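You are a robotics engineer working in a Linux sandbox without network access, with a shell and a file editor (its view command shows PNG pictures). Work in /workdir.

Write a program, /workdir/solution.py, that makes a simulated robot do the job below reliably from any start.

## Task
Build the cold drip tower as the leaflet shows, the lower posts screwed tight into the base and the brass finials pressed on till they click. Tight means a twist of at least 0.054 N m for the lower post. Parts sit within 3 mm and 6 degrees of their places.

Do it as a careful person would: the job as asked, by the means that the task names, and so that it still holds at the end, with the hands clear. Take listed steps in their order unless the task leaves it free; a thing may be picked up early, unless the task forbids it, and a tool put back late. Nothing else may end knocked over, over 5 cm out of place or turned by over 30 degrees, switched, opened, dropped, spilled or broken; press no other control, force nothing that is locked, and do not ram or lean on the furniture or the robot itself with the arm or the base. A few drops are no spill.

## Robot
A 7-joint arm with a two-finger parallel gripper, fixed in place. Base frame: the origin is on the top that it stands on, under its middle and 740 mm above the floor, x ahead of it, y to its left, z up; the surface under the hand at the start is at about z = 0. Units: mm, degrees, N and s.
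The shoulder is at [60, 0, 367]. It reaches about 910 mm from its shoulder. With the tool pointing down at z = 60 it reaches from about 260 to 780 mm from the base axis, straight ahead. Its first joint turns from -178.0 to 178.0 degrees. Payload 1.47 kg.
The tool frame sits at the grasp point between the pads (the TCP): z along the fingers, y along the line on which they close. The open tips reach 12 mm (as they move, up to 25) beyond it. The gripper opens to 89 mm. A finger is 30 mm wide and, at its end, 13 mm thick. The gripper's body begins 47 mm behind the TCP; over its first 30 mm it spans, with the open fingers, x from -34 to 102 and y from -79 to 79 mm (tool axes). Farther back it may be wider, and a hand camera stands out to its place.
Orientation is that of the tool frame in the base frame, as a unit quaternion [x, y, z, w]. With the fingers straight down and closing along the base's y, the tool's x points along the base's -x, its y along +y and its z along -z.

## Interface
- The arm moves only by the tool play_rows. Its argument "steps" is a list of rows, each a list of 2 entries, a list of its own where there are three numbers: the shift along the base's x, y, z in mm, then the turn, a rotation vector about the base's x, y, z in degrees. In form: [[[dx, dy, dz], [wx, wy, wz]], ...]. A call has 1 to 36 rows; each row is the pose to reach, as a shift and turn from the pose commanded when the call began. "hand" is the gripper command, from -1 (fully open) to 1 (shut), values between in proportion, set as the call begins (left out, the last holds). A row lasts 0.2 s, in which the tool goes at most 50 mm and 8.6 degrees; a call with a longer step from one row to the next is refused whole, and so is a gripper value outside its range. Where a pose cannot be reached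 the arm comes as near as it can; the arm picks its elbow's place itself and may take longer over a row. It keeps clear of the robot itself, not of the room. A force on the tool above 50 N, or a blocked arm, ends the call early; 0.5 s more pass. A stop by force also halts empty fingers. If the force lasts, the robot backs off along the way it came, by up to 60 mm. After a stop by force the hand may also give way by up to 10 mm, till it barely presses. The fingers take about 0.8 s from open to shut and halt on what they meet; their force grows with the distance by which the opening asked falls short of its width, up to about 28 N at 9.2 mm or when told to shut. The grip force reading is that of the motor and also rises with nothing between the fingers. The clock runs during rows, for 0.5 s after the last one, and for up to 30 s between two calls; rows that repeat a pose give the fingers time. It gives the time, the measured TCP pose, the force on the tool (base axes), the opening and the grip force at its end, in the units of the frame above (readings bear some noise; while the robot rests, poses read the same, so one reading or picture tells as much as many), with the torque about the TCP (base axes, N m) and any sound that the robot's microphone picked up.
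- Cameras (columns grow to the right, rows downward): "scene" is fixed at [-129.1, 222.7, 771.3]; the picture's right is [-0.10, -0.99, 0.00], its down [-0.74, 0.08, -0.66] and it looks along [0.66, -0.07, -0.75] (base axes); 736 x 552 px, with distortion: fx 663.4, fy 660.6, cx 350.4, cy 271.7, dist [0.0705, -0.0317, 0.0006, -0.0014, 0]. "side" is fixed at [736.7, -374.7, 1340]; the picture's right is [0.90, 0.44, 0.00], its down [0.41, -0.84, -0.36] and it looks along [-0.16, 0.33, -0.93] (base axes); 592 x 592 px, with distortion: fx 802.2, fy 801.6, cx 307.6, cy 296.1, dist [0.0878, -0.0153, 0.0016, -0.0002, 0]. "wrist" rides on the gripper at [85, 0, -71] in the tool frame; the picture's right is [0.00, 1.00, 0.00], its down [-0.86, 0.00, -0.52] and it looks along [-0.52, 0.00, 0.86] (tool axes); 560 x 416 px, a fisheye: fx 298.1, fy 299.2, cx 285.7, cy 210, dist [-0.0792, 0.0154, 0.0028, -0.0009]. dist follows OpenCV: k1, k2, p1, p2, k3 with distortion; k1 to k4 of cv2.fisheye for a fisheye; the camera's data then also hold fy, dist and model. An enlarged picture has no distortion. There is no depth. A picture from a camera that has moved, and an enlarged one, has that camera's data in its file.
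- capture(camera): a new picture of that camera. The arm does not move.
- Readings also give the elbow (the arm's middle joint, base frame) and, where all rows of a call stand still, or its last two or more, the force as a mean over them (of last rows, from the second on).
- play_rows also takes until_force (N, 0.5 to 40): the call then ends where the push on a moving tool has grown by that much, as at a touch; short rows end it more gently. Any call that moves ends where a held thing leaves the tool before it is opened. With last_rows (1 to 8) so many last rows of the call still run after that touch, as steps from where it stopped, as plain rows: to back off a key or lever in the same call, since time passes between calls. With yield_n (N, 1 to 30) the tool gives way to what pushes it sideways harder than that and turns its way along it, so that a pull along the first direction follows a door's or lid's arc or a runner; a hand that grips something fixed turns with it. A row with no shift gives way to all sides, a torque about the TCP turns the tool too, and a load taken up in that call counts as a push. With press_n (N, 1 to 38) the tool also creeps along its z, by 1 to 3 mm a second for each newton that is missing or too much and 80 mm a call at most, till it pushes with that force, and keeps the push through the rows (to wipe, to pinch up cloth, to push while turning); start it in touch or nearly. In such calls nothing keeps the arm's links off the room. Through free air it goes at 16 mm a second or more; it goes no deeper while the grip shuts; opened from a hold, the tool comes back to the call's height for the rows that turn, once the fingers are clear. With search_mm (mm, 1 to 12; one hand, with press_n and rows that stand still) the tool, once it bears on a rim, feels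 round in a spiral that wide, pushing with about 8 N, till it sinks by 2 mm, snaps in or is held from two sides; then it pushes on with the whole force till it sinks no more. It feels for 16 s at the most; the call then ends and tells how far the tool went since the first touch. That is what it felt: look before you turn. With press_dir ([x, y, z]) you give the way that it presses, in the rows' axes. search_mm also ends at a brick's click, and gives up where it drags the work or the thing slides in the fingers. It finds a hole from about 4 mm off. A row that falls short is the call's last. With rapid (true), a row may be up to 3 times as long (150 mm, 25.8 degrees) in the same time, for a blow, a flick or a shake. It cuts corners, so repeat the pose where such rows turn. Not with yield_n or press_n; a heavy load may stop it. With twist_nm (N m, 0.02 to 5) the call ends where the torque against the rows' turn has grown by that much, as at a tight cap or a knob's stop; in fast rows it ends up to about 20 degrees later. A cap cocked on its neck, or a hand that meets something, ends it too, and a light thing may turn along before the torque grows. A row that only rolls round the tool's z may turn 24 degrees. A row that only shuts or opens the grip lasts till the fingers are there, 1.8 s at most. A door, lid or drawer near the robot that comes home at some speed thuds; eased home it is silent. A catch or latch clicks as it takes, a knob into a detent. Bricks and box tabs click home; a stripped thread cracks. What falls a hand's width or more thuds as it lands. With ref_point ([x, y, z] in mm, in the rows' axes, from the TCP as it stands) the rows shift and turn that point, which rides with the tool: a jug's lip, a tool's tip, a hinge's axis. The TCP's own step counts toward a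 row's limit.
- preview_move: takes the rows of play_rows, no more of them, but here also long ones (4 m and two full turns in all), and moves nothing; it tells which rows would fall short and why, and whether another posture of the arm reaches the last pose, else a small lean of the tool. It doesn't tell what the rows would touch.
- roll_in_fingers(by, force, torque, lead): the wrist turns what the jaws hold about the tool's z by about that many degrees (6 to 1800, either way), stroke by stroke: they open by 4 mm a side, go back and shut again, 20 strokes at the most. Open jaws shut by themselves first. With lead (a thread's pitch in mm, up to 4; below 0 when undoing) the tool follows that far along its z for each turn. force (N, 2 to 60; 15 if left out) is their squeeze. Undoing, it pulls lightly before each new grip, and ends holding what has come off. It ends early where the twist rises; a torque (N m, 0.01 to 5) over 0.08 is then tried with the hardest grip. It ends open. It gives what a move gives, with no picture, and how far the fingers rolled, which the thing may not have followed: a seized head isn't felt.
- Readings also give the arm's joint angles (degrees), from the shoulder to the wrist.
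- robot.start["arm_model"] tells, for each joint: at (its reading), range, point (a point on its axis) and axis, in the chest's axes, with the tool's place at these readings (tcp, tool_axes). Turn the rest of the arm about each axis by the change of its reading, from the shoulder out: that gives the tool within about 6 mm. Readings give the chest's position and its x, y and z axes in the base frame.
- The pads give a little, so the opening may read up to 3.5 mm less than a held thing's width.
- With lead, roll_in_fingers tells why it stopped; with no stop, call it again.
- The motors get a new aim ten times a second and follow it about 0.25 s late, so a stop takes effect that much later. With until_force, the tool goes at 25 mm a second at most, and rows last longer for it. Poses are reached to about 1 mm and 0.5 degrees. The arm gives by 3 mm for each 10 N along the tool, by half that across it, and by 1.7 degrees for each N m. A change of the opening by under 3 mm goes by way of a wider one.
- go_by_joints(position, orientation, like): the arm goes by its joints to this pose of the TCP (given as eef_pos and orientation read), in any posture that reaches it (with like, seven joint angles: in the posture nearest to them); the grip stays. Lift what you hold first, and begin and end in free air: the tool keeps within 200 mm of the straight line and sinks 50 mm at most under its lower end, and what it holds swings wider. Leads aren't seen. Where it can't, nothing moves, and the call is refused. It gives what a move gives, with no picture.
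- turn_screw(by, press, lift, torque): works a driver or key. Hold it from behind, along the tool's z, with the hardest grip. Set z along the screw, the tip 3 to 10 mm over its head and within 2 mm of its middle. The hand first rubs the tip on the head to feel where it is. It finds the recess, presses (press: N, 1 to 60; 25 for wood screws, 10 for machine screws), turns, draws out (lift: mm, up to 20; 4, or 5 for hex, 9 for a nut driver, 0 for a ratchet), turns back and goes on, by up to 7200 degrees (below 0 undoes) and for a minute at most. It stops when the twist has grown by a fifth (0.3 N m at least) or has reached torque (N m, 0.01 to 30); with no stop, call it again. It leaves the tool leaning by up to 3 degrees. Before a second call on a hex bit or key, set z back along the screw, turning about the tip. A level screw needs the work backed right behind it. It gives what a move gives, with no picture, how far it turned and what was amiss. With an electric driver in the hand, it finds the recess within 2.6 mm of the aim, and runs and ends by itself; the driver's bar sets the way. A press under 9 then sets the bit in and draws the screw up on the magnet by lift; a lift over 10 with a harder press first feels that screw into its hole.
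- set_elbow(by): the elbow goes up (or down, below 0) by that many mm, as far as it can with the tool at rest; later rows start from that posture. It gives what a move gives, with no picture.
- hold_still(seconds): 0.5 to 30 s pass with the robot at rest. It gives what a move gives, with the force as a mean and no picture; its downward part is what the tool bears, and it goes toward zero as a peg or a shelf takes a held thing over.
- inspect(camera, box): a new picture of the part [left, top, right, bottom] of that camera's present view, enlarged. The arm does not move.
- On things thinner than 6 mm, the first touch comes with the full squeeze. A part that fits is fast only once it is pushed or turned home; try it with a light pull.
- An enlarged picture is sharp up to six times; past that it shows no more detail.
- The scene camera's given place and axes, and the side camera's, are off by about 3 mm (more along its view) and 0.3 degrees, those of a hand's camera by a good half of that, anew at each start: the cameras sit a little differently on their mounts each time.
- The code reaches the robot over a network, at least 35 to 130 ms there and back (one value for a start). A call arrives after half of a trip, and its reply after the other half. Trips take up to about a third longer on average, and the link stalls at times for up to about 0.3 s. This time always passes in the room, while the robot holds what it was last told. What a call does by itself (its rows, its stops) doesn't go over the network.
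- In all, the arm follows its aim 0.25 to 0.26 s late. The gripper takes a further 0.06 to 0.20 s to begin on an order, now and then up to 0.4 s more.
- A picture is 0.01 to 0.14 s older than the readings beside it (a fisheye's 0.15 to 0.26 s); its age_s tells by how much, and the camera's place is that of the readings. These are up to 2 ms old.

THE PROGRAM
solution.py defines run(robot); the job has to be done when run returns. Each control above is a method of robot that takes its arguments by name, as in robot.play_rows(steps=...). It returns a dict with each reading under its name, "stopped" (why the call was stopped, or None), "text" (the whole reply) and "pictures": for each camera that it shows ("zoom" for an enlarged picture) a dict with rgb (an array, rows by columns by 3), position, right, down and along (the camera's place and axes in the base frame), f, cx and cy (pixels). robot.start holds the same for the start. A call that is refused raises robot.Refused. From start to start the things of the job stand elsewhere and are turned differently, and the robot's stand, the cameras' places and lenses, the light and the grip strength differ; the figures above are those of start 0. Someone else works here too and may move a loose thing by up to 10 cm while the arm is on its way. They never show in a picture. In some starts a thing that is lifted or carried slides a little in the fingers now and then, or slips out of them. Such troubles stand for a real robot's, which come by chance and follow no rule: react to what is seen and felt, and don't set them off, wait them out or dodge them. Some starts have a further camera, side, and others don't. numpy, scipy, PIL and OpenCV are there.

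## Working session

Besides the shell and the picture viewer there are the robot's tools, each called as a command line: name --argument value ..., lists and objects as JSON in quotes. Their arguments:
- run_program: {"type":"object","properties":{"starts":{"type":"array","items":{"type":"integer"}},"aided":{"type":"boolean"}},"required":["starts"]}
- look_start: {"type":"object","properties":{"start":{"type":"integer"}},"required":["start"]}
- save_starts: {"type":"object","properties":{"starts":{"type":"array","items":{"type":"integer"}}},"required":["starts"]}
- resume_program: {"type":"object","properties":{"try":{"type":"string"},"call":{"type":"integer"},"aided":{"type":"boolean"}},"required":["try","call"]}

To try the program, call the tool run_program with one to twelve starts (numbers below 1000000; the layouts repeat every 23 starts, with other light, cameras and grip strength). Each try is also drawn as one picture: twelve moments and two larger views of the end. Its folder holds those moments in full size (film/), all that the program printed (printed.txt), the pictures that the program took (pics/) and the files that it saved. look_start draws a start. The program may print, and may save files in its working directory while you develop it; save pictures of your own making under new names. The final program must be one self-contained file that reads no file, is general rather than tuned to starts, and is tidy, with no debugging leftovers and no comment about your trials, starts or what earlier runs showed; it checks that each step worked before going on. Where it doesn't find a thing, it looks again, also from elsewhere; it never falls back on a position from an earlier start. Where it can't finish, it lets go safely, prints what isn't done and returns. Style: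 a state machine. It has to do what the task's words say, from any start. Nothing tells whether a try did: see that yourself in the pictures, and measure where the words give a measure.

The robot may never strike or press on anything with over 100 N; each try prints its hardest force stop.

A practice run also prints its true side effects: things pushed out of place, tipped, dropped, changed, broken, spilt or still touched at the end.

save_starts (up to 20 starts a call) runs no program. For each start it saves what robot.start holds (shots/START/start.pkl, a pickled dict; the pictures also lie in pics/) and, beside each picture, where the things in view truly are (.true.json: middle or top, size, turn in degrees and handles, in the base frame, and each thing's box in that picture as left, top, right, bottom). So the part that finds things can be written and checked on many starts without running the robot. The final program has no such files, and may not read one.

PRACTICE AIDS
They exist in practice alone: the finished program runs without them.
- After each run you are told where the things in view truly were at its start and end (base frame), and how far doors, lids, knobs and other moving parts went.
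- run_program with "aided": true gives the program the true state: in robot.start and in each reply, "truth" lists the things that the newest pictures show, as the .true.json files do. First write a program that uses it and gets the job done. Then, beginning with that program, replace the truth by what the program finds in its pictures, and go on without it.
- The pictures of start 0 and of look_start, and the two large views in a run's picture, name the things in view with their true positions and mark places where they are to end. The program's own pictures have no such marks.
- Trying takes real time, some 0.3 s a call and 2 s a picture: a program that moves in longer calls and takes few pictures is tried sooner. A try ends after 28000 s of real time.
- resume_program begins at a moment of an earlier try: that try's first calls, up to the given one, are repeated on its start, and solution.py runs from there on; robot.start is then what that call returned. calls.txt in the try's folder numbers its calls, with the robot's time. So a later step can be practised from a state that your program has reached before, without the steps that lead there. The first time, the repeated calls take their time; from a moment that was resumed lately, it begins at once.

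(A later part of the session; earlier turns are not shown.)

```bash
cd /workdir && cat src/1_geometry.py
```

```text
"""Builds the cold drip tower of the leaflet.

The file has four sections: geometry, vision, planning and the state machine that does the job.
Lengths are in mm and angles in degrees. A pose is a 4 x 4 matrix in the robot's base frame.
"""
import heapq
import itertools
import re
from collections import Counter, namedtuple
from functools import cache, cached_property

import cv2
import numpy as np
from numpy.linalg import inv, norm
from scipy import fft, ndimage
from scipy.spatial.transform import Rotation

# ------------------------------------------------------------------------------------------------
# Geometry
# ------------------------------------------------------------------------------------------------

X, Y, Z = np.eye(3)


def unit(vectors):
    vectors = np.asarray(vectors, float)
    return vectors / (norm(vectors, axis=-1, keepdims=True) + 1e-12)


def shift(offset):
    offset = np.asarray(offset, float)
    pose = np.tile(np.eye(4), offset.shape[:-1] + (1, 1))
    pose[..., :3, 3] = offset
    return pose


def turn(axis, degrees):
    angle = np.radians(degrees)[..., None, None]
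    x, y, z = unit(axis)
    cross = np.array([[0, -z, y], [z, 0, -x], [-y, x, 0]])
    pose = shift(np.zeros(angle.shape[:-2] + (3,)))
    pose[..., :3, :3] += np.sin(angle) * cross + (1 - np.cos(angle)) * cross @ cross
    return pose


def frame(origin, axis, across=Y):
    """The pose at origin whose z is axis and whose y is as near to across as may be."""
    pose, z = shift(origin), unit(axis)
    x = unit(np.cross(across, z))
    pose[:3, :3] = np.column_stack([x, np.cross(z, x), z])
    return pose


def transform(pose, points):
    return np.asarray(points, float) @ np.swapaxes(pose[..., :3, :3], -1, -2) + (
        pose[:3, 3] if pose.ndim == 2 else pose[..., None, :3, 3])


def twist(start, goal):
    """The shift and the rotation vector that lead from one pose to another."""
    rotation = cv2.Rodrigues(goal[:3, :3] @ start[:3, :3].T)[0].ravel()
    return np.r_[goal[:3, 3] - start[:3, 3], np.degrees(rotation)]


def twisted(pose, change):
    result = shift(pose[:3, 3] + change[:3])
    result[:3, :3] = cv2.Rodrigues(np.radians(change[3:]))[0] @ pose[:3, :3]
    return result


def angle_between(a, b):
    return np.degrees(np.arccos(np.clip(np.sum(unit(a) * unit(b), -1), -1, 1)))


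def circle(count):
    angles = np.linspace(0, 2 * np.pi, count, endpoint=False)
    return np.column_stack([np.cos(angles), np.sin(angles), np.zeros(count)])


def lattice(*axes):
    return np.stack(np.meshgrid(*axes, indexing="ij"), -1).astype(float)


BRASS, WALNUT, GLASS, PALE = range(4)
NEAR = 40.0  # clearances beyond this are not told apart


class Shape:
    """A thing that is round about its z axis, given by its outline of (radius, height) corners.

    brass lists the spans of height that are of brass. rings lists further circles that show on
    it, as (x, y, height, radius). grips lists the spans of height that the fingers may hold.
    """

    def __init__(self, name, material, outline, brass=(), rings=(), grips=()):
        self.name, self.material, self.brass, self.rings, self.grips = name, material, brass, rings, grips
        self.outline = np.array(outline, float)
        self.sides = np.diff(self.outline, axis=0)
        self.normals = unit(self.sides[:, ::-1] * [1, -1])
        self.radius, self.height = self.outline.max(0)
        self.size = np.hypot(self.radius, self.height / 2)
        self.circles = self.outline[:, :1, None] * circle(20) + self.outline[:, 1:, None] * Z
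        self.holes = np.array([ring[:3] for ring in rings if ring[0] or ring[1]])
        self.bands = [(i, BRASS if any(a <= low < b for a, b in brass) else material)
                      for i, low in enumerate(self.outline[:-1, 1]) if self.sides[i, 1] > 0]
        self.materials = sorted({material for _, material in self.bands})

    @cached_property
    def distances(self):
        """The signed distance to the outline, by half millimetres of radius and height."""
        grid = lattice(np.arange(0, self.radius + NEAR, 0.5), np.arange(-NEAR, self.height + NEAR, 0.5))
        distance, inside = np.full(grid.shape[:2], np.inf), np.zeros(grid.shape[:2], bool)
        for corner, side in zip(self.outline, self.sides):
            offset = grid - corner
            along = np.clip(offset @ side / (side @ side), 0, 1)
            distance = np.minimum(distance, norm(offset - along[..., None] * side, axis=-1))
            if side[1]:
                level = (offset[..., 1] + 1e-3) / side[1]
                inside ^= (level >= 0) & (level < 1) & (offset[..., 0] < level * side[0])
        return np.where(inside, -distance, distance)

    @cached_property
    def skin(self):
        """Points all over the outside, as balls of no radius."""
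        points = []
        for i, _ in self.bands:
            count = 2 + int(norm(self.sides[i]) / 12)
            for radius, height in np.linspace(self.outline[i], self.outline[i + 1], count):
                points.append(circle(6 + int(radius / 2)) * radius + height * Z)
        points = np.concatenate(points)
        points = points[np.unique(np.round(points / 2.5), axis=0, return_index=True)[1]]
        return np.c_[points, np.zeros(len(points))]

    @cached_property
    def resting_lean(self):
        """The angle from upright at which the shape lies on its side."""
        leans = np.arange(50, 131)
        ups = np.column_stack([-np.sin(np.radians(leans)), np.cos(np.radians(leans))])
        return leans[np.argmax(np.min(ups @ (self.outline - [0, self.height / 2]).T, 1))]

    def distance(self, points):
        cell = 2 * np.array([np.hypot(points[:, 0], points[:, 1]), points[:, 2] + NEAR])
        inner = np.clip(np.rint(cell), 0, np.array(self.distances.shape)[:, None] - 1).astype(int)
        distance = self.distances[inner[0], inner[1]] + np.abs(cell - inner).max(0) / 2
        inside = np.flatnonzero(distance < 0)
        if len(self.holes) and len(inside):
            from_holes = norm(points[inside, None, :2] - self.holes[:, :2], axis=2).min(1)
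            distance[inside] = np.maximum(distance[inside], 4.5 - from_holes)
        return distance

    def hides(self, points, eye):
        """Which of the points this shape hides from the eye."""
        ray = eye - points
        rise = np.where(np.abs(ray[:, 2:]) < 1e-4, 1e-4, ray[:, 2:])
        first, span = (self.outline[:-1, 1] - points[:, 2:]) / rise, self.sides[:, 1] / rise
        x, y = points[:, :1] + first * ray[:, :1], points[:, 1:2] + first * ray[:, 1:2]
        dx, dy = span * ray[:, :1], span * ray[:, 1:2]
        r, dr = self.outline[:-1, 0], self.sides[:, 0]
        a, b, c = dx * dx + dy * dy - dr * dr + 1e-12, x * dx + y * dy - r * dr, x * x + y * y - r * r
        square = b * b - a * c
        roots = (-b + np.multiply.outer([1, -1], np.sqrt(np.maximum(square, 0)))) / a
        way = first + roots * span
        return ((square > 0) & (roots >= 0) & (roots <= 1) & (way > 0) & (way < 1)).any((0, 2))

    def contour(self, eye, gap):
        """Points, gap apart, on the edges that the eye sees, and the edges' directions there."""
        reach, bearing = np.hypot(eye[0], eye[1]) + 1e-9, np.arctan2(eye[1], eye[0])
        found = []
        for (r, h), before, after in zip(self.outline[1:-1], self.normals, self.normals[1:]):
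            out = circle(max(10, int(2 * np.pi * r / gap)))
            if before @ after > 0.8:
                sight = np.column_stack([out @ eye - r, np.full(len(out), eye[2] - h)])
                out = out[(sight @ before) * (sight @ after) < 0]
            normal = unit(before + after)
            found.append((out * r + h * Z, np.cross(Z, out), out * normal[0] + normal[1] * Z))
        for (r, h), (dr, dh), (nr, nh) in zip(self.outline, self.sides, self.normals):
            if dh == 0 or (dh < 0 and self.material != GLASS):
                continue
            cosine = (nr * r - nh * (eye[2] - h)) / (nr * reach)
            count = max(1, int(np.hypot(dr, dh) / gap))
            share = (np.arange(count)[:, None] + 0.5) / count
            for side in (1, -1) if abs(cosine) < 1 else ():
                angle = bearing + side * np.arccos(cosine)
                out = np.tile([np.cos(angle), np.sin(angle), 0], (count, 1))
                found.append(((r + share * dr) * out + (h + share * dh) * Z,
                              unit(dr * out + dh * Z), nr * out + nh * Z))
        for x, y, h, r in self.rings:
            out = circle(max(10, int(2 * np.pi * r / gap)))
            found.append((out * r + [x, y, h], np.cross(Z, out), 0 * out + Z if x or y else out))
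        points, directions, normals = map(np.concatenate, zip(*found))
        if self.material == GLASS:
            return points, directions
        seen = ~self.hides(points + 0.12 * normals, eye)
        return points[seen], directions[seen]


class Block:
    """A box with rounded corners, about the origin."""

    def __init__(self, half, rounding=0.0):
        self.half, self.rounding = np.array(half, float), rounding
        self.height, self.size = 0.0, norm(half) + rounding

    def distance(self, points):
        beyond = np.abs(points) - self.half
        return norm(np.maximum(beyond, 0), axis=1) + np.minimum(beyond.max(1), 0) - self.rounding


class Body:
    """A shape at a pose, with the views in which it was seen there."""

    def __init__(self, shape, pose, views=()):
        self.shape, self.pose, self.views = shape, pose, list(views)

    @property
    def axis(self):
        return self.pose[:3, 2]

    @property
    def centre(self):
        return self.pose[:3, 3] + self.axis * self.shape.height / 2

    @property
    def skin(self):
        return carried(self.pose, self.shape.skin)

    def local(self, points):
        return (points - self.pose[:3, 3]) @ self.pose[:3, :3]


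def posed(shape, centre, axis):
    """A body with that centre and axis, and with its y axis level."""
    across = np.cross(Z, axis)
    origin = centre - unit(axis) * shape.height / 2
    return Body(shape, frame(origin, axis, across if norm(across) > 1e-6 else Y))


def clearance(balls, bodies):
    """The least gap between each set of balls (x, y, z, radius) and the bodies."""
    flat = balls.reshape(-1, 4)
    points, radii = flat[:, :3], flat[:, 3]
    gaps = np.full(len(flat), NEAR)
    squares = np.einsum("ij,ij->i", points, points)
    centres, sizes = np.array([body.centre for body in bodies]), [body.shape.size for body in bodies]
    reach = radii.max(initial=0) + NEAR
    beyond = centres - centres.clip(points.min(0, initial=np.inf), points.max(0, initial=-np.inf))
    for i in np.flatnonzero(norm(beyond, axis=1) < np.add(sizes, reach)):
        body, centre = bodies[i], centres[i]
        apart = squares - 2 * (points @ centre) + centre @ centre
        near = np.flatnonzero(apart < (radii + body.shape.size + NEAR) ** 2)
        if len(near):
            distance = body.shape.distance(body.local(points[near]))
            gaps[near] = np.minimum(gaps[near], distance - radii[near])
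    return gaps.reshape(balls.shape[:-1]).min(-1)


def carried(poses, balls):
    """The balls (x, y, z, radius) as they lie when their frame is at each of the poses."""
    centres = transform(poses, balls[:, :3])
    return np.concatenate([centres, np.broadcast_to(balls[:, 3:], centres.shape[:-1] + (1,))], -1)


# The kit's parts.

CORNERS = 58 * circle(12)[[3, 7, 11]]  # where the posts stand, from the tower's axis


def corner_rings(height, radius):
    return [(x, y, height, radius) for x, y, _ in CORNERS]


BASE = Shape("base", WALNUT, [(0, 0), (75.7, 0), (75.7, 20), (29, 20), (29, 11), (0, 11)],
             rings=corner_rings(20, 4.3) + corner_rings(20, 6.3) + [(0, 0, 11.3, 75.7)])
CARAFE = Shape("carafe", GLASS, [
    (0, 0), (26, 0), (28, 2), (28, 44), (21, 58), (21, 62), (23, 68), (21, 68), (19, 62), (19, 58),
    (26, 44), (26, 4), (0, 4)], grips=[(10, 44)])
LOWER = Shape("lower post", WALNUT, [
    (0, 0), (4, 0), (4, 11), (7.5, 11), (7.5, 99), (4, 99), (4, 121.7), (2.7, 123), (0, 123)],
    brass=[(0, 11), (99, 123)], grips=[(45, 99)])
WIDE = Shape("wide shelf", WALNUT, [(23.8, 0), (71, 0), (71, 8), (23.8, 8), (23.8, 0)],
             rings=corner_rings(8, 4.75))
GROUNDS = Shape("grounds glass", GLASS, [
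    (2, 0), (5, 0), (5, 6), (21.5, 6), (23, 7.5), (23, 30), (27, 30), (27, 63.3), (24.6, 63.3),
    (24.6, 34), (20.6, 34), (20.6, 9.5), (2, 9.5), (2, 0)], grips=[(32, 63)])
FILTER = Shape("filter", PALE, [
    (0, 0), (18.3, 0), (19.5, 1.2), (19.5, 4.7), (2, 4.7), (2, 32), (6, 32), (6, 42.5), (4.5, 44),
    (0, 44)], grips=[(32, 43)])
SPREADER = Shape("spreader", PALE, [
    (0, 0), (22.5, 0), (24, 1.5), (24, 6), (27, 6), (27, 8.8), (10, 8.8), (10, 21), (7, 21), (7, 9),
    (0, 9)], grips=[(10, 21)])
UPPER = Shape("upper post", WALNUT, [
    (0, 0), (7.5, 0), (7.5, 18), (7.5, 80), (4, 80), (4, 98.8), (2.8, 100), (0, 100)],
    brass=[(0, 18), (80, 100)], rings=[(0, 0, 18, 7.5)], grips=[(30, 80)])
NARROW = Shape("narrow shelf", WALNUT, [(12.7, 0), (71, 0), (71, 8), (12.7, 8), (12.7, 0)],
               rings=corner_rings(8, 4.75))
FINIAL = Shape("finial", BRASS, [
    (0, 0), (8, 0), (8, 11), (8.85, 13.3), (9.1, 15.3), (8.65, 18.1), (7.35, 20.65), (5.35, 22.65),
    (2.8, 23.95), (0, 24.4)], grips=[(5, 19)])
VALVE = Shape("valve", BRASS, [
    (0, 0), (2, 0), (3, 1), (3, 10), (10, 10), (12, 12), (12, 30.3), (17, 30.3), (17, 44.6), (16, 46),
    (11.6, 46), (10.4, 45), (10.4, 32), (0, 32)], grips=[(32, 45), (13, 29)])
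WATER = Shape("water glass", GLASS, [
    (7, 0), (10, 0), (10, 16), (29, 34), (29, 86), (26.7, 86), (26.7, 35), (7, 17), (7, 0)],
    rings=[(0, 0, height, 29) for height in (46, 60, 74)], grips=[(36, 86)])
LID = Shape("lid", WALNUT, [
    (0, 0), (24.7, 0), (26.2, 1.5), (26.2, 7.5), (29, 7.5), (29, 12), (27.5, 13.5), (8, 13.5),
    (8, 27.2), (6.2, 29), (0, 29)], brass=[(13.5, 29)], grips=[(15, 28)])

POSTS, SHELVES = (LOWER, UPPER), (WIDE, NARROW)
STEADY = (CARAFE, WIDE, FILTER, SPREADER, UPPER, NARROW, FINIAL, LID)  # may be stood on the board

# The leaflet's steps. A part's foot ends at offset from the foot of the part that it sits on: that
# of an earlier step, or the base (None). It goes in by entry on its way there, and is let go when
# short of it by short: a lower post has still to be screwed in, and the filter is out of reach.
Step = namedtuple("Step", "shape support offset entry short", defaults=[0])
STEPS = [
    Step(CARAFE, None, 11 * Z, 9),
    *[Step(LOWER, None, corner + 9 * Z, 11, 4) for corner in CORNERS],
    Step(WIDE, None, 108 * Z, 24),
    Step(GROUNDS, 4, -22 * Z, 30),
    Step(FILTER, 5, 9.5 * Z, 54, 18),
    Step(SPREADER, 5, 57.3 * Z, 6),
    *[Step(UPPER, 1 + i, 107 * Z, 16) for i in range(3)],
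    Step(NARROW, None, 196 * Z, 20),
    *[Step(FINIAL, 8 + i, 88 * Z, 12) for i in range(3)],
    Step(VALVE, 11, -22 * Z, 30),
    Step(WATER, 15, 32 * Z, 14),
    Step(LID, 16, 78.5 * Z, 7.5),
]


def nominal_foot(index):
    return 0 * Z if index is None else STEPS[index].offset + nominal_foot(STEPS[index].support)


# The kit's board and the room about it, from the foot of the base: x along the board, y to the wall.

BOARD = np.array([[-377, -96, -12], [382, 219, 0]])
TABLE = np.array([[-650, -133, -52], [540, 564, -12]])
WALL = np.array([[-900, 564, -52], [900, 700, 900]])
WALL_SHELF = np.array([[-600, 224, 653], [540, 564, 690]])
SHELF_OFFSETS = [(-290, -10), (290, -10)]
HOLDERS = [(-150, 62, 17, 12, 8), (150, 62, 15.5, 10.5, 15), (145, -32.5, 17.5, 12.6, 31),
           *[(x, 172, 9, 5, 13) for x in (-135, -85, -35)],
           *[(x, 172, 4, 0, 14) for x in (35, 85, 135)]]  # x, y, outer and inner radius, height
RAILS = [[(x + side - 4, y - 36, 0), (x + side + 4, y + 50, 14)] for x, y in SHELF_OFFSETS for side in (-38, 38)]
UNSEEN_FRONT = np.array([[-400, -133, -12], [540, 564, 135]])  # kept clear of till it has been seen
UNSEEN_BACK = np.array([[-500, 430, -12], [150, 564, 240]])
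WORK_SPACE = np.array([[-400, -140, -10], [440, 330, 110]])
LEAFLET_WIDTH, LEAFLET_HEIGHT, LEAFLET_LEAN = 425, 310, 30


def box(pose, corners):
    low, high = np.array(corners, float)
    return Body(Block((high - low) / 2), pose @ shift((high + low) / 2))


def holder(pose, x, y, outer, inner, height, material=WALNUT):
    outline = [(inner, 0), (outer, 0), (outer, height), (inner, height), (inner, 0)]
    return Body(Shape("holder", material, outline), pose @ shift([x, y, 0]))


# The robot.

SHOULDER = np.array([60.0, 0, 367])
UPPER_ARM, FOREARM, HAND = np.array([[52.5, 0, 293], [-77.5, 0, 342.5], [-76, 0, 246.8]])
JOINTS = [(SHOULDER, Z), (0 * Z, Y), (0 * Z, Z), (UPPER_ARM, Y), (FOREARM, Z), (0 * Z, Y), (HAND, Z)]
JOINT_LOW = np.array([-170, -60, -170, 30, -170, -60, -170])
JOINT_HIGH = np.array([170, 112, 170, 180, 170, 170, 170])
JOINT_STEP = 13  # the most that a joint should turn for a short step of the tool
ARM_BALLS = {
    2: [(-52, 0, 183, 52), (17, 45, 233, 48), (52, 45, 293, 50), (52, 0, 293, 52)],
    3: [(0, -60, 0, 50), (-40, -58, 50, 45), (-70, -20, 105, 45), (-77, 0, 160, 45),
        (-77, -65, 75, 14), (-77, 0, 85, 40)],
    4: [(0, 0, -150, 46), (0, -30, -105, 44), (0, -50, -55, 42), (0, -48, 0, 44)],
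    5: [(0, 0, 0, 42), (0, 35, 0, 42), (-40, 30, -5, 42), (-34, 8, 38, 42), (-76, 0, -5, 45), (-76, 0, 65, 42)]}
HAND_BALLS = [(0, 0, -252, 45), (0, 0, -212, 45), (0, 0, -172, 45), (0, 0, -135, 45), (0, 0, -73, 27),
              (92, 0, -83, 28), (62, 0, -108, 20), (-36, 0, -92, 28), (-36, 0, -120, 28)]
SIDE_BALLS = [(0, 18, -105, 36), (0, 22, -73, 27), (0, 66, -53, 8), (0, 71, -73, 10), (0, 57, -86, 11),
              *[(x * side, y, z, radius) for side in (1, -1)
                for x, y, z, radius in ((16, 40, -54, 9), (16, 14, -55, 9), (14, 36, -80, 13))]]
STAND = [box(np.eye(4), [(-133, -132, 70), (143, 213, 102)]), holder(np.eye(4), 0, 0, 118, 0, 70),
         Body(Block((0, 0, 130), 68), shift([60, 0, 200])),
         Body(Block((0, 0, 450), 32), shift([-103, 163, 500]))]
CAMERA = np.array([85, 0, -71])
FULL_OPENING = 88.9


def fingertip(opening):
    """How far the fingers reach beyond the TCP."""
    return np.sqrt(55 ** 2 - (opening / 2 - 8.985) ** 2) - 30.04


def finger_corners(opening, side):
    tip = fingertip(opening)
    return lattice([-15, 15], side * (opening / 2 + np.array([0, 13])), [tip, tip - 45]).reshape(-1, 3)


def hand_balls(opening):
    """Balls that fill the gripper and its camera, in the tool frame."""
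    half, tip = opening / 2, fingertip(opening)
    balls = [(x, half + 6.5, tip - back, 6.5) for x in (-8.5, 0, 8.5) for back in (6.5, 16, 26, 36)]
    balls += [(x, half + out, tip - back, 0) for x in (-15, 0, 15) for out in (0, 13) for back in (0, 12)
              if x or not back]
    balls += [(x, half + 10, tip - 47, 8) for x in (-5, 5)] + [(0, half + 24, tip - 62, 9)] + SIDE_BALLS
    return np.r_[balls, np.array(balls) * [1, -1, 1, 1], HAND_BALLS]


def link_poses(postures):
    """The poses of the seven links for each posture; the last is the tool's."""
    angles, pose, poses = np.asarray(postures, float) + [0, 0, 0, 0, 0, 0, 180], np.eye(4), []
    for i, (offset, axis) in enumerate(JOINTS):
        pose = pose @ shift(offset) @ turn(axis, angles[..., i])
        poses.append(pose)
    return poses


def arm_balls(postures):
    poses = link_poses(postures)
    return np.concatenate([carried(poses[i], np.array(balls, float)) for i, balls in ARM_BALLS.items()], -2)


def postures_for(tool):
    """Postures that reach the pose, one or two for each of many angles of the last joint."""
    q7 = np.repeat(np.radians(np.arange(-165, 166, 5)), 2)
    branch = np.tile([1, -1], len(q7) // 2)
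    along = tool[:3, 2]
    out = np.cos(q7)[:, None] * tool[:3, 0] - np.sin(q7)[:, None] * tool[:3, 1]
    wrist = tool[:3, 3] - HAND[2] * along + HAND[0] * out - SHOULDER
    span, line = norm(wrist, axis=1), unit(wrist)
    a, b = norm(UPPER_ARM), norm(FOREARM)
    skew_a, skew_b = np.arctan2(*UPPER_ARM[::2]), np.arctan2(*FOREARM[::2])
    ahead, aside = line @ along, np.sum(line * out, 1)
    with np.errstate(invalid="ignore"):
        q4 = np.arccos((span ** 2 - a * a - b * b) / (2 * a * b)) + skew_a - skew_b
        slant = np.arccos((span ** 2 + b * b - a * a) / (2 * span * b)) - skew_b
        q6 = np.arctan2(aside, ahead) + branch * np.arccos(np.cos(slant) / np.hypot(ahead, aside))
    q6 = (q6 + 2) % (2 * np.pi) - 2
    z4 = np.cos(q6)[:, None] * along + np.sin(q6)[:, None] * out
    y4 = np.cross(line, z4) / np.sin(slant)[:, None]
    x4, y6 = np.cross(y4, z4), np.cross(out, along)
    q5 = np.arctan2(-np.sum(y6 * x4, 1), np.sum(y6 * y4, 1))
    z3 = np.cos(q4)[:, None] * z4 - np.sin(q4)[:, None] * x4
    sign = np.where(np.sum(np.cross(Z, z3) * y4, 1) >= 0, 1, -1)
    q2 = sign * np.arccos(np.clip(z3[:, 2], -1, 1))
    q1 = np.arctan2(sign * z3[:, 1], sign * z3[:, 0])
    y2 = np.column_stack([-np.sin(q1), np.cos(q1), 0 * q1])
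    q3 = np.arctan2(-np.sum(y4 * np.cross(y2, z3), 1), np.sum(y4 * y2, 1))
    postures = np.degrees(np.column_stack([q1, q2, q3, q4, q5, q6, q7]))
    facing = np.abs(q1 - np.arctan2(wrist[:, 1], wrist[:, 0])) < np.pi / 2
    return postures[facing & in_range(postures, 4)]


def in_range(postures, spare=0):
    """Whether the joints are within their ends, and the forearm's bulge clear of the shoulder."""
    fold = postures[..., 3] + 12 * np.sin(np.radians(postures[..., 4])).clip(0)
    return np.all((postures > JOINT_LOW + spare) & (postures < JOINT_HIGH - spare), -1) & (fold < 179 - spare)


def follow(posture, goal):
    """The postures that the arm passes when rows lead it straight to the goal, or None if they cannot."""
    start = link_poses(posture)[-1]
    change, postures = twist(start, goal), [posture]
    for share in np.linspace(0, 1, 2 + int(max(norm(change[:3]) / 20, norm(change[3:]) / 5)))[1:]:
        for _ in range(6):
            links = np.array(link_poses(posture))
            error = twist(links[-1], twisted(start, share * change))
            if norm(error) < 0.5:
                break
            axes = np.array([link[:3, :3] @ axis for link, (_, axis) in zip(links, JOINTS)])
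            sweeps = np.radians(np.cross(axes, links[-1, :3, 3] - links[:, :3, 3]))
            posture = posture + np.linalg.lstsq(np.c_[sweeps, axes].T, error, rcond=None)[0]
        if norm(error) >= 0.5 or not in_range(posture) or np.abs(posture - postures[-1]).max() > JOINT_STEP:
            return None
        postures.extend(np.linspace(postures[-1], posture, 4)[1:])
    return np.array(postures)
```

```bash
cd /workdir && sed -n 1,360p src/2_vision.py
```

```text
# ------------------------------------------------------------------------------------------------
# Vision
# ------------------------------------------------------------------------------------------------


def ramp(values, low, high):
    return np.clip((values - low) / (high - low), 0, 1)


def sample(image, pixels):
    """The image's values at the pixels (rows of points), and zero outside it."""
    pixels = np.clip(pixels, -9, 9999).astype(np.float32)
    return cv2.remap(image, pixels[..., 0], pixels[..., 1], cv2.INTER_LINEAR)


def fill(image, pixels, value):
    hull = cv2.convexHull((8 * pixels + 0.5).astype(np.int32).reshape(-1, 2))
    cv2.fillConvexPoly(image, hull, value, cv2.LINE_8, 3)


def grown(mask, radius):
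    return cv2.dilate(mask, cv2.getStructuringElement(cv2.MORPH_ELLIPSE, (2 * radius + 1,) * 2))


def silhouette(body, view, size=None, zoom=1, offset=0):
    """An image of the body with 1 + its material in each pixel, and 0 round it."""
    image = np.zeros(size or view.size, np.uint8)
    pixels, depths = view.project(transform(body.pose, body.shape.circles))
    pixels, depths = pixels * zoom + offset, depths.mean(1)
    for i, material in sorted(body.shape.bands, key=lambda band: -depths[band[0]] - depths[band[0] + 1]):
        fill(image, pixels[i:i + 2], 1 + material)
    if body.shape in SHELVES:
        fill(image, 0.4 * (pixels[0] + pixels[-2]) + 0.2 * pixels[[0, -2]].mean((0, 1)), 0)
    return image


class Lens:
    """What is learnt about a camera: how it sits on its mount, and the board's colour in it."""

    def __init__(self):
        self.mount, self.board_colour = np.eye(4), None


class View:
    """An enlarged picture, which has no distortion."""

    def __init__(self, picture, lens, tool=None, opening=None):
        self.image = cv2.GaussianBlur(picture["rgb"].astype(np.float32), (0, 0), 0.8)
        self.size = self.image.shape[:2]
        self.focal, self.middle = picture["f"], np.array([picture["cx"], picture["cy"]])
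        self.lens, self.given = lens, shift(picture["position"])
        left, _, right = np.linalg.svd(np.column_stack([picture[k] for k in ("right", "down", "along")]))
        self.given[:3, :3] = left @ right
        fingers = np.zeros(self.size, np.uint8)
        for side in (1, -1) if tool is not None else ():
            lever = [0, side * (opening / 2 + 36), fingertip(opening) - 60]
            corners = np.r_[finger_corners(opening, side), [lever + 9 * X, lever - 9 * X]]
            palm = lattice([29], [0, 45 * side], [-46.5, -80]).reshape(-1, 3)
            for piece in (corners, palm):
                fill(fingers, self.project(transform(tool, piece))[0], 1)
        self.free = 1 - grown(fingers, int(self.focal / 100) + 1).astype(np.float32)

    @property
    def camera(self):
        return self.given @ self.lens.mount

    @property
    def eye(self):
        return self.camera[:3, 3]

    def project(self, points):
        """The pixels and the depths of the points."""
        camera = self.camera
        local = (points - camera[:3, 3]) @ camera[:3, :3]
        return self.focal * local[..., :2] / np.maximum(local[..., 2:], 1) + self.middle, local[..., 2]

    def at(self, image, points):
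        return sample(image, self.project(points)[0])

    def pixel_size(self, point):
        return max(self.project(point)[1], 1) / self.focal

    def shows(self, body):
        """The share of the body that is in the picture and not behind the fingers."""
        return self.at(self.free, transform(body.pose, body.shape.skin[None, :, :3])).mean()

    def tints(self):
        """How much lighter, redder and yellower than the board each pixel is, as logarithms."""
        red, green, blue = cv2.split(np.log((self.image + 3) / (self.lens.board_colour + 3)).astype("f"))
        return green, red - green, green - blue

    def paleness(self):
        """How much each pixel looks like paper or cloth, with what is printed on it."""
        _, warm, yellow = self.tints()
        pale = ramp(-warm - 0.5 * yellow, 0.03, 0.12) * self.free
        return cv2.morphologyEx(pale, cv2.MORPH_CLOSE, np.ones((int(self.focal / 24) * 2 + 1,) * 2))

    def materials(self):
        """How much each pixel looks like brass, walnut, glass, and steel or ceramic."""
        light, warm, yellow = self.tints()
        brass = ramp(yellow - 0.9 * warm, 0.15, 0.27) * ramp(warm, -0.16, -0.08) * ramp(yellow, 0.05, 0.2)
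        tinted = ramp(yellow - 1.8 * warm, 0.05, 0.13)
        glass = ramp(-warm, 0.04, 0.1) * tinted * (1 - brass) * ramp(light, -1.3, -0.9)
        pale = ramp(-warm, 0.05, 0.1) * (1 - tinted) * ramp(yellow - 1.8 * warm, -0.16, -0.08)
        coarse = cv2.resize(self.image[..., 1], None, fx=120 / self.focal, fy=120 / self.focal)
        around = cv2.resize(cv2.medianBlur(coarse.astype(np.uint8), 17), self.size[::-1]) + 3.0
        reddish = 1.5 * warm - yellow - 0.15 * light + 0.4 * np.log(around / (self.image[..., 1] + 3)).clip(0)
        walnut = ramp(reddish, 0.17, 0.27) * ramp(-light, 0.1, 0.3) * (1 - np.maximum(pale, brass + glass))
        walnut = walnut.astype("f")
        return cv2.merge([brass, walnut, glass, pale]) * self.free[..., None]


Edges = namedtuple("Edges", "points slopes offsets strengths pixel")


def find_edges(view, body, others, reach):
    """The picture's strongest edges across each visible point of the body's contour.

    offsets are in pixels; slopes tell how many pixels the contour moves as its point moves.
    """
    camera, eye, pixel = view.camera, view.eye, view.pixel_size(body.centre)
    points, directions = body.shape.contour(body.local(eye), min(5 * pixel, body.shape.size / 5))
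    points, directions = transform(body.pose, points), directions @ body.pose[:3, :3].T
    seen = view.at(view.free, points[None])[0] > 0.99
    sight = unit(body.centre - eye)
    for other in others:
        in_line = norm(np.cross(other.centre - eye, sight)) < other.shape.size + body.shape.size
        if in_line and other is not body and getattr(other.shape, "material", GLASS) != GLASS:
            seen &= ~other.shape.hides(other.local(points - 0.5 * sight), other.local(eye))
    if seen.sum() < 12:
        return None
    points, directions = points[seen], directions[seen]
    pixels, depths = view.project(points)
    along = unit(view.project(points + 0.1 * directions)[0] - pixels)
    across = along[:, ::-1] * [1, -1]
    slopes = np.c_[view.focal * across, -np.sum(across * (pixels - view.middle), 1)] / depths[:, None]
    steps = np.arange(-int(reach / pixel) - 4, int(reach / pixel) + 5)
    lines = pixels[:, None] + steps[:, None] * across[:, None]
    profile = sum(sample(view.image, lines + aside * along[:, None]) for aside in (-1.5, 0, 1.5)) / 3
    change = norm(profile[:, 2:] - profile[:, :-2], axis=2)
    before, peak, after = change[:, :-2], change[:, 1:-1], change[:, 2:]
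    contrast = np.where((peak > before) & (peak >= after), peak, 0) / (profile[:, 2:-2].mean(2) + 25)
    offsets = steps[2:-2] + np.clip(0.5 * (before - after) / np.minimum(before - 2 * peak + after, -1e-6), -1, 1)
    best = np.argsort(-contrast, 1)[:, :6]
    contrast, offsets = np.take_along_axis(contrast, best, 1), np.take_along_axis(offsets, best, 1)
    return Edges(points, slopes @ camera[:3, :3].T, offsets, contrast ** 2 / (contrast ** 2 + 0.06 ** 2), pixel)


def edge_score(body, views, others=()):
    """The share of the body's contour that lies on edges of the pictures."""
    shares, counts = [0], [1e-9]
    for edges in filter(None, (find_edges(view, body, others, 1) for view in views)):
        slack = np.hypot(0.9, 0.3 / edges.pixel)
        shares.append(np.max(edges.strengths * np.exp(-0.5 * (edges.offsets / slack) ** 2), 1).mean())
        counts.append(len(edges.points) * edges.pixel)
    return np.average(shares, weights=counts)


def slide(body, views, others, reach, axes=None):
    """Shifts the body, by reach at most along the axes (or its own), to where most edges lie under it."""
    offsets = lattice(*[np.linspace(-r, r, 2 * int(r / (0.5 + r / 8)) + 1) for r in reach]).reshape(-1, 3)
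    offsets, votes = offsets @ (body.pose if axes is None else axes)[:3, :3].T, 0
    for edges in filter(None, (find_edges(view, body, others, 0.8 * max(reach)) for view in views)):
        span = np.arange(-40, 41) * max(reach) / 40 / edges.pixel
        misses = (edges.offsets[..., None] - span) / np.hypot(0.8, 0.5 / edges.pixel)
        table = np.max(edges.strengths[..., None] * np.exp(-0.5 * misses ** 2), 1).astype("f")
        columns = (edges.slopes @ offsets.T) / span[41] + 40
        rows = np.broadcast_to(np.arange(len(table))[:, None], columns.shape)
        votes = votes + edges.pixel * sample(table, np.stack([columns, rows], -1)).sum(0)
    body.pose = shift(offsets[np.argmax(votes - 1e-3 * norm(offsets, axis=1))]) @ body.pose


def fit(body, views, spread, others=(), reaches=(3, 1.5, 0.8), axes=None, lens=None):
    """Moves the body till its contour lies on the pictures' edges.

    spread is how far it may be off, along and about the axes (its own, if none are given).
    With a lens, that camera's place on its mount is fitted along with the body.
    """
    axes = (body.pose if axes is None else axes)[:3, :3]
    stiffness = 1 / np.r_[spread, [2, 2, 2, 0.2, 0.2, 0.2] if lens else [1e-4] * 6] ** 2
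    total = np.r_[np.zeros(6), twist(np.eye(4), lens.mount) if lens else np.zeros(6)]
    for reach in reaches:
        found = []
        for view in views:
            edges = find_edges(view, body, others, 1.5 * reach)
            if edges:
                columns = [sign * np.c_[edges.slopes @ base,
                                        np.radians(np.cross(edges.points - pivot, edges.slopes)) @ base]
                           for sign, pivot, base in ((1, body.centre, axes), (-1, view.eye, view.camera[:3, :3]))]
                trust = min(1, 40 / len(edges.points)) / (0.35 ** 2 + (0.2 / edges.pixel) ** 2)
                found.append((edges, np.hstack(columns), trust))
        change = np.zeros(12)
        for k in range(8):
            matrix, pull = np.diag(stiffness), -stiffness * total
            for edges, slopes, trust in found:
                width = max(0.7, 0.5 * 0.85 ** k * reach / edges.pixel)
                votes = edges.strengths * np.exp(-0.5 * ((edges.offsets - (slopes @ change)[:, None]) / width) ** 2)
                weights = trust / (votes.sum(1) + 0.15)
                matrix = matrix + slopes.T @ (slopes * (weights * votes.sum(1))[:, None])
                pull = pull + slopes.T @ (weights * np.sum(votes * edges.offsets, 1))
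            change = np.linalg.solve(matrix, pull)
        total += change
        middle = shift(body.shape.height / 2 * Z)
        body.pose = twisted(body.pose @ middle, np.r_[axes @ change[:3], axes @ change[3:6]]) @ inv(middle)
        if lens:
            lens.mount = twisted(np.eye(4), total[6:])


def align_holes(body, views):
    """Turns a base or shelf about its axis till its three holes lie on those in the pictures."""
    eye = views[0].eye
    if body.shape is not BASE and body.local(eye)[2] < 0:
        body.pose = body.pose @ shift(body.shape.height * Z) @ turn(Y, 180)
    poses = body.pose @ turn(Z, np.arange(-60, 60, 1.0))
    inner, outer = (transform(poses, (body.shape.holes[:3, None] + radius * circle(12)).reshape(-1, 3))
                    for radius in (2.5, 6))
    contrast = 0
    for view in views:
        steps = np.log((view.at(view.image, inner) + 10) / (view.at(view.image, outer) + 10))
        contrast = contrast + np.sum(np.minimum(norm(steps, axis=2), 0.6) * (view.at(view.free, outer) > 0.99), 1)
    body.pose = poses[np.argmax(contrast)]


def end_for_end(post):
    """The post turned round, with its shaft where it was."""
    shaft = post.shape.outline[post.shape.outline[:, 0] == post.shape.radius, 1]
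    return Body(post.shape, post.pose @ shift((shaft.min() + shaft.max()) * Z) @ turn(Y, 180))


def leaning_axes(axis, lean, count):
    """Directions all round the axis, leaning from it by that angle."""
    across = np.eye(3)[np.argmin(np.abs(axis))]
    spokes = circle(count) @ frame(0 * Z, axis, across)[:3, :3].T
    return list(np.cos(np.radians(lean)) * axis + np.sin(np.radians(lean)) * spokes)


@cache
def all_axes(step):
    """Directions all over the sphere, about that angle apart."""
    return [Z, -Z] + [axis for lean in range(step, 180, step)
                      for axis in leaning_axes(Z, lean, 2 + int(288 / step * np.sin(np.radians(lean))))]


Match = namedtuple("Match", "score body")
FAIR, SURE, GOOD = 0.5, 0.62, 0.68
CLOSE_SCORE = {BRASS: 0.45, WALNUT: 0.45, GLASS: 0.33, PALE: 0.45}  # least edge scores in a close view


def best_of(matches):
    return max(matches, key=lambda match: match.score, default=Match(0, None))


class Finder:
    """Looks for parts in several views at once, by the colours that no known thing accounts for.

    A pose whose colours suit it less well than the gate is not looked at closely.
    """

    def __init__(self, views, scene, known, gate=0.27):
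        self.views, self.scene, self.known, self.gate = views, scene, [], gate
        self.evidence = [view.materials() for view in views]
        self.valid = [cv2.merge([view.free] * 3 + [view.free * scene.wood_mask(view)]) for view in views]
        for body in known:
            self.account_for(body)

    def account_for(self, body):
        self.known.append(body)
        for view, evidence, valid in zip(self.views, self.evidence, self.valid):
            if view.shows(body) > 0:
                margin = 1 + int(1.5 / view.pixel_size(body.centre))
                covered = grown(silhouette(body, view), margin) > 0
                in_front = evidence[covered]
                in_front[:, body.shape.materials] = 0
                valid[covered] *= in_front

    def seeds(self, shape, region, count):
        """The places in the region where most of the shape's materials gather in all views."""
        step = np.clip(shape.radius / 2.5, 4, 10)
        grid = lattice(*[np.arange(low, high, step) for low, high in np.transpose(region)])
        points = transform(self.scene.base.pose, grid.reshape(len(grid), -1, 3))
        votes, seen = 0, 0
        for view, evidence, valid in zip(self.views, self.evidence, self.valid):
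            votes = votes + view.at((evidence * valid)[..., shape.materials].max(2), points)
            seen = seen + view.at(np.maximum(valid[..., shape.material], 0.5 * view.free), points)
        share = ramp(votes / np.maximum(seen, 1.8), 0.5, 0.9).ravel()
        points = points.reshape(-1, 3)
        lit = np.flatnonzero(share)
        balls = np.c_[points[lit], 0 * lit][:, None]
        share[lit] *= (clearance(balls, self.scene.fixtures) > 1) & (clearance(balls, STAND) > 30)
        blur, untried = np.array([shape.radius, shape.radius, shape.height / 2]) / step / 1.8, True
        for way in range(3 if shape in POSTS else 1):
            mass = ndimage.gaussian_filter(share.reshape(grid.shape[:3]), np.roll(blur, way), mode="constant")
            for _ in range(count):
                best = np.argmax(mass.ravel() * untried)
                if mass.flat[best] < 0.1:
                    break
                yield points[best]
                untried &= norm((points - points[best]) * [1, 1, 0.4], axis=1) > 1.3 * shape.radius + 12

    def sweep(self, shape, centre, axes, reach):
        """For each axis, the body within reach of the centre whose silhouettes suit the colours best."""
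        scale = min(shape.size / (12 if len(axes) > 20 else 20), shape.radius / 3)
        half, play = int(1.3 * shape.size / scale) + 3, int(1.5 * reach / scale) + 1
        span = np.arange(fft.next_fast_len(2 * (half + play) + 1, real=True)) - half - play
        offsets = lattice(*[np.linspace(-reach, reach, 15)] * 3).reshape(225, 15, 3)
        bodies = [posed(shape, centre, axis) for axis in axes]
        scores, count = np.zeros((len(axes), 225, 15), "f"), 1e-6
        for view, evidence, valid in zip(self.views, self.evidence, self.valid):
            if view.shows(bodies[0]) < 0.3:
                continue
            middle, zoom = view.project(centre)[0], view.pixel_size(centre) / scale
            pixels = lattice(span, span)[..., ::-1] / zoom + middle
            patch = (0.3 + (sample(evidence, pixels) - 0.3) * sample(valid, pixels))[..., shape.materials]
            labels = np.array([silhouette(body, view, (2 * half + 1,) * 2, zoom, half - zoom * middle)
                               for body in bodies])
            rims = np.array([(grown(label, 2) > 0) & (label == 0) for label in labels])
            area = np.count_nonzero(labels, axis=(1, 2), keepdims=True).astype("f")
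            layers = [(patch[..., i], (labels == 1 + m) / area) for i, m in enumerate(shape.materials)]
            layers.append((patch.max(2), rims / -rims.sum((1, 2), "f", keepdims=True)))
            spectrum = sum(fft.rfft2(layer) * fft.rfft2(kernels, layer.shape).conj() for layer, kernels in layers)
            places = (view.project(centre + offsets)[0] - middle) * zoom + play
            scores += [sample(fits, places) for fits in fft.irfft2(spectrum, patch.shape[:2])]
            count += 1
        matches = [Match(score.max() / count, posed(shape, centre + offsets.reshape(-1, 3)[score.argmax()], axis))
                   for score, axis in zip(scores, axes)]
        return sorted(matches, key=lambda match: -match.score)

    def colour_score(self, body):
        """How much more of the body's materials there is inside its silhouettes than round them."""
        shape, sums = body.shape, np.zeros(5)
        for view, evidence, valid in zip(self.views, self.evidence, self.valid):
            if view.shows(body) > 0:
                pixel = view.pixel_size(body.centre)
                labels = silhouette(body, view)
                inside = np.nonzero(labels)
                own = (*inside, labels[inside] - 1)
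                rim = grown(labels, 1 + int(3.5 / pixel)) > 0
                rim = (*np.nonzero(rim & (grown(labels, int(1 / pixel)) == 0)), shape.material)
                sums += pixel ** 2 * np.array([evidence[own] @ valid[own], valid[own].sum(), len(own[0]),
                                               evidence[rim] @ valid[rim], valid[rim].sum()])
        return sums[0] / max(sums[1], 0.5 * sums[2], 1) - sums[3] / max(sums[4], 1)

    def gap_under(self, body):
        return clearance(body.skin, self.scene.supports + self.known)

    def judge(self, body):
        """The body's score: by its colours and edges, less where it floats or sinks into something."""
        body.views, gap = [view for view in self.views if view.shows(body) > 0.3], self.gap_under(body)
        score = 0.4 * self.colour_score(body) + 0.6 * edge_score(body, body.views, self.known)
        score += 0.08 * (body.shape.material == GLASS)
        return Match(score - 0.03 * max(0, -gap - 1.5) - 0.08 * ramp(gap, 3, 9), body)

    def refine(self, body, leeway):
        """The body set exactly, with its axis turned by about leeway at most, and its score."""
        shape, matches = body.shape, []
        for lean in (9, 5) if leeway > 5 else ():
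            axes = [body.axis] + leaning_axes(body.axis, lean, 6)
            body = self.sweep(shape, body.centre, axes, shape.size / 5)[0].body
        body = self.sweep(shape, body.centre, [body.axis], max(4, shape.size / 8))[0].body
        views = [view for view in self.views if view.shows(body) > 0.3]
```

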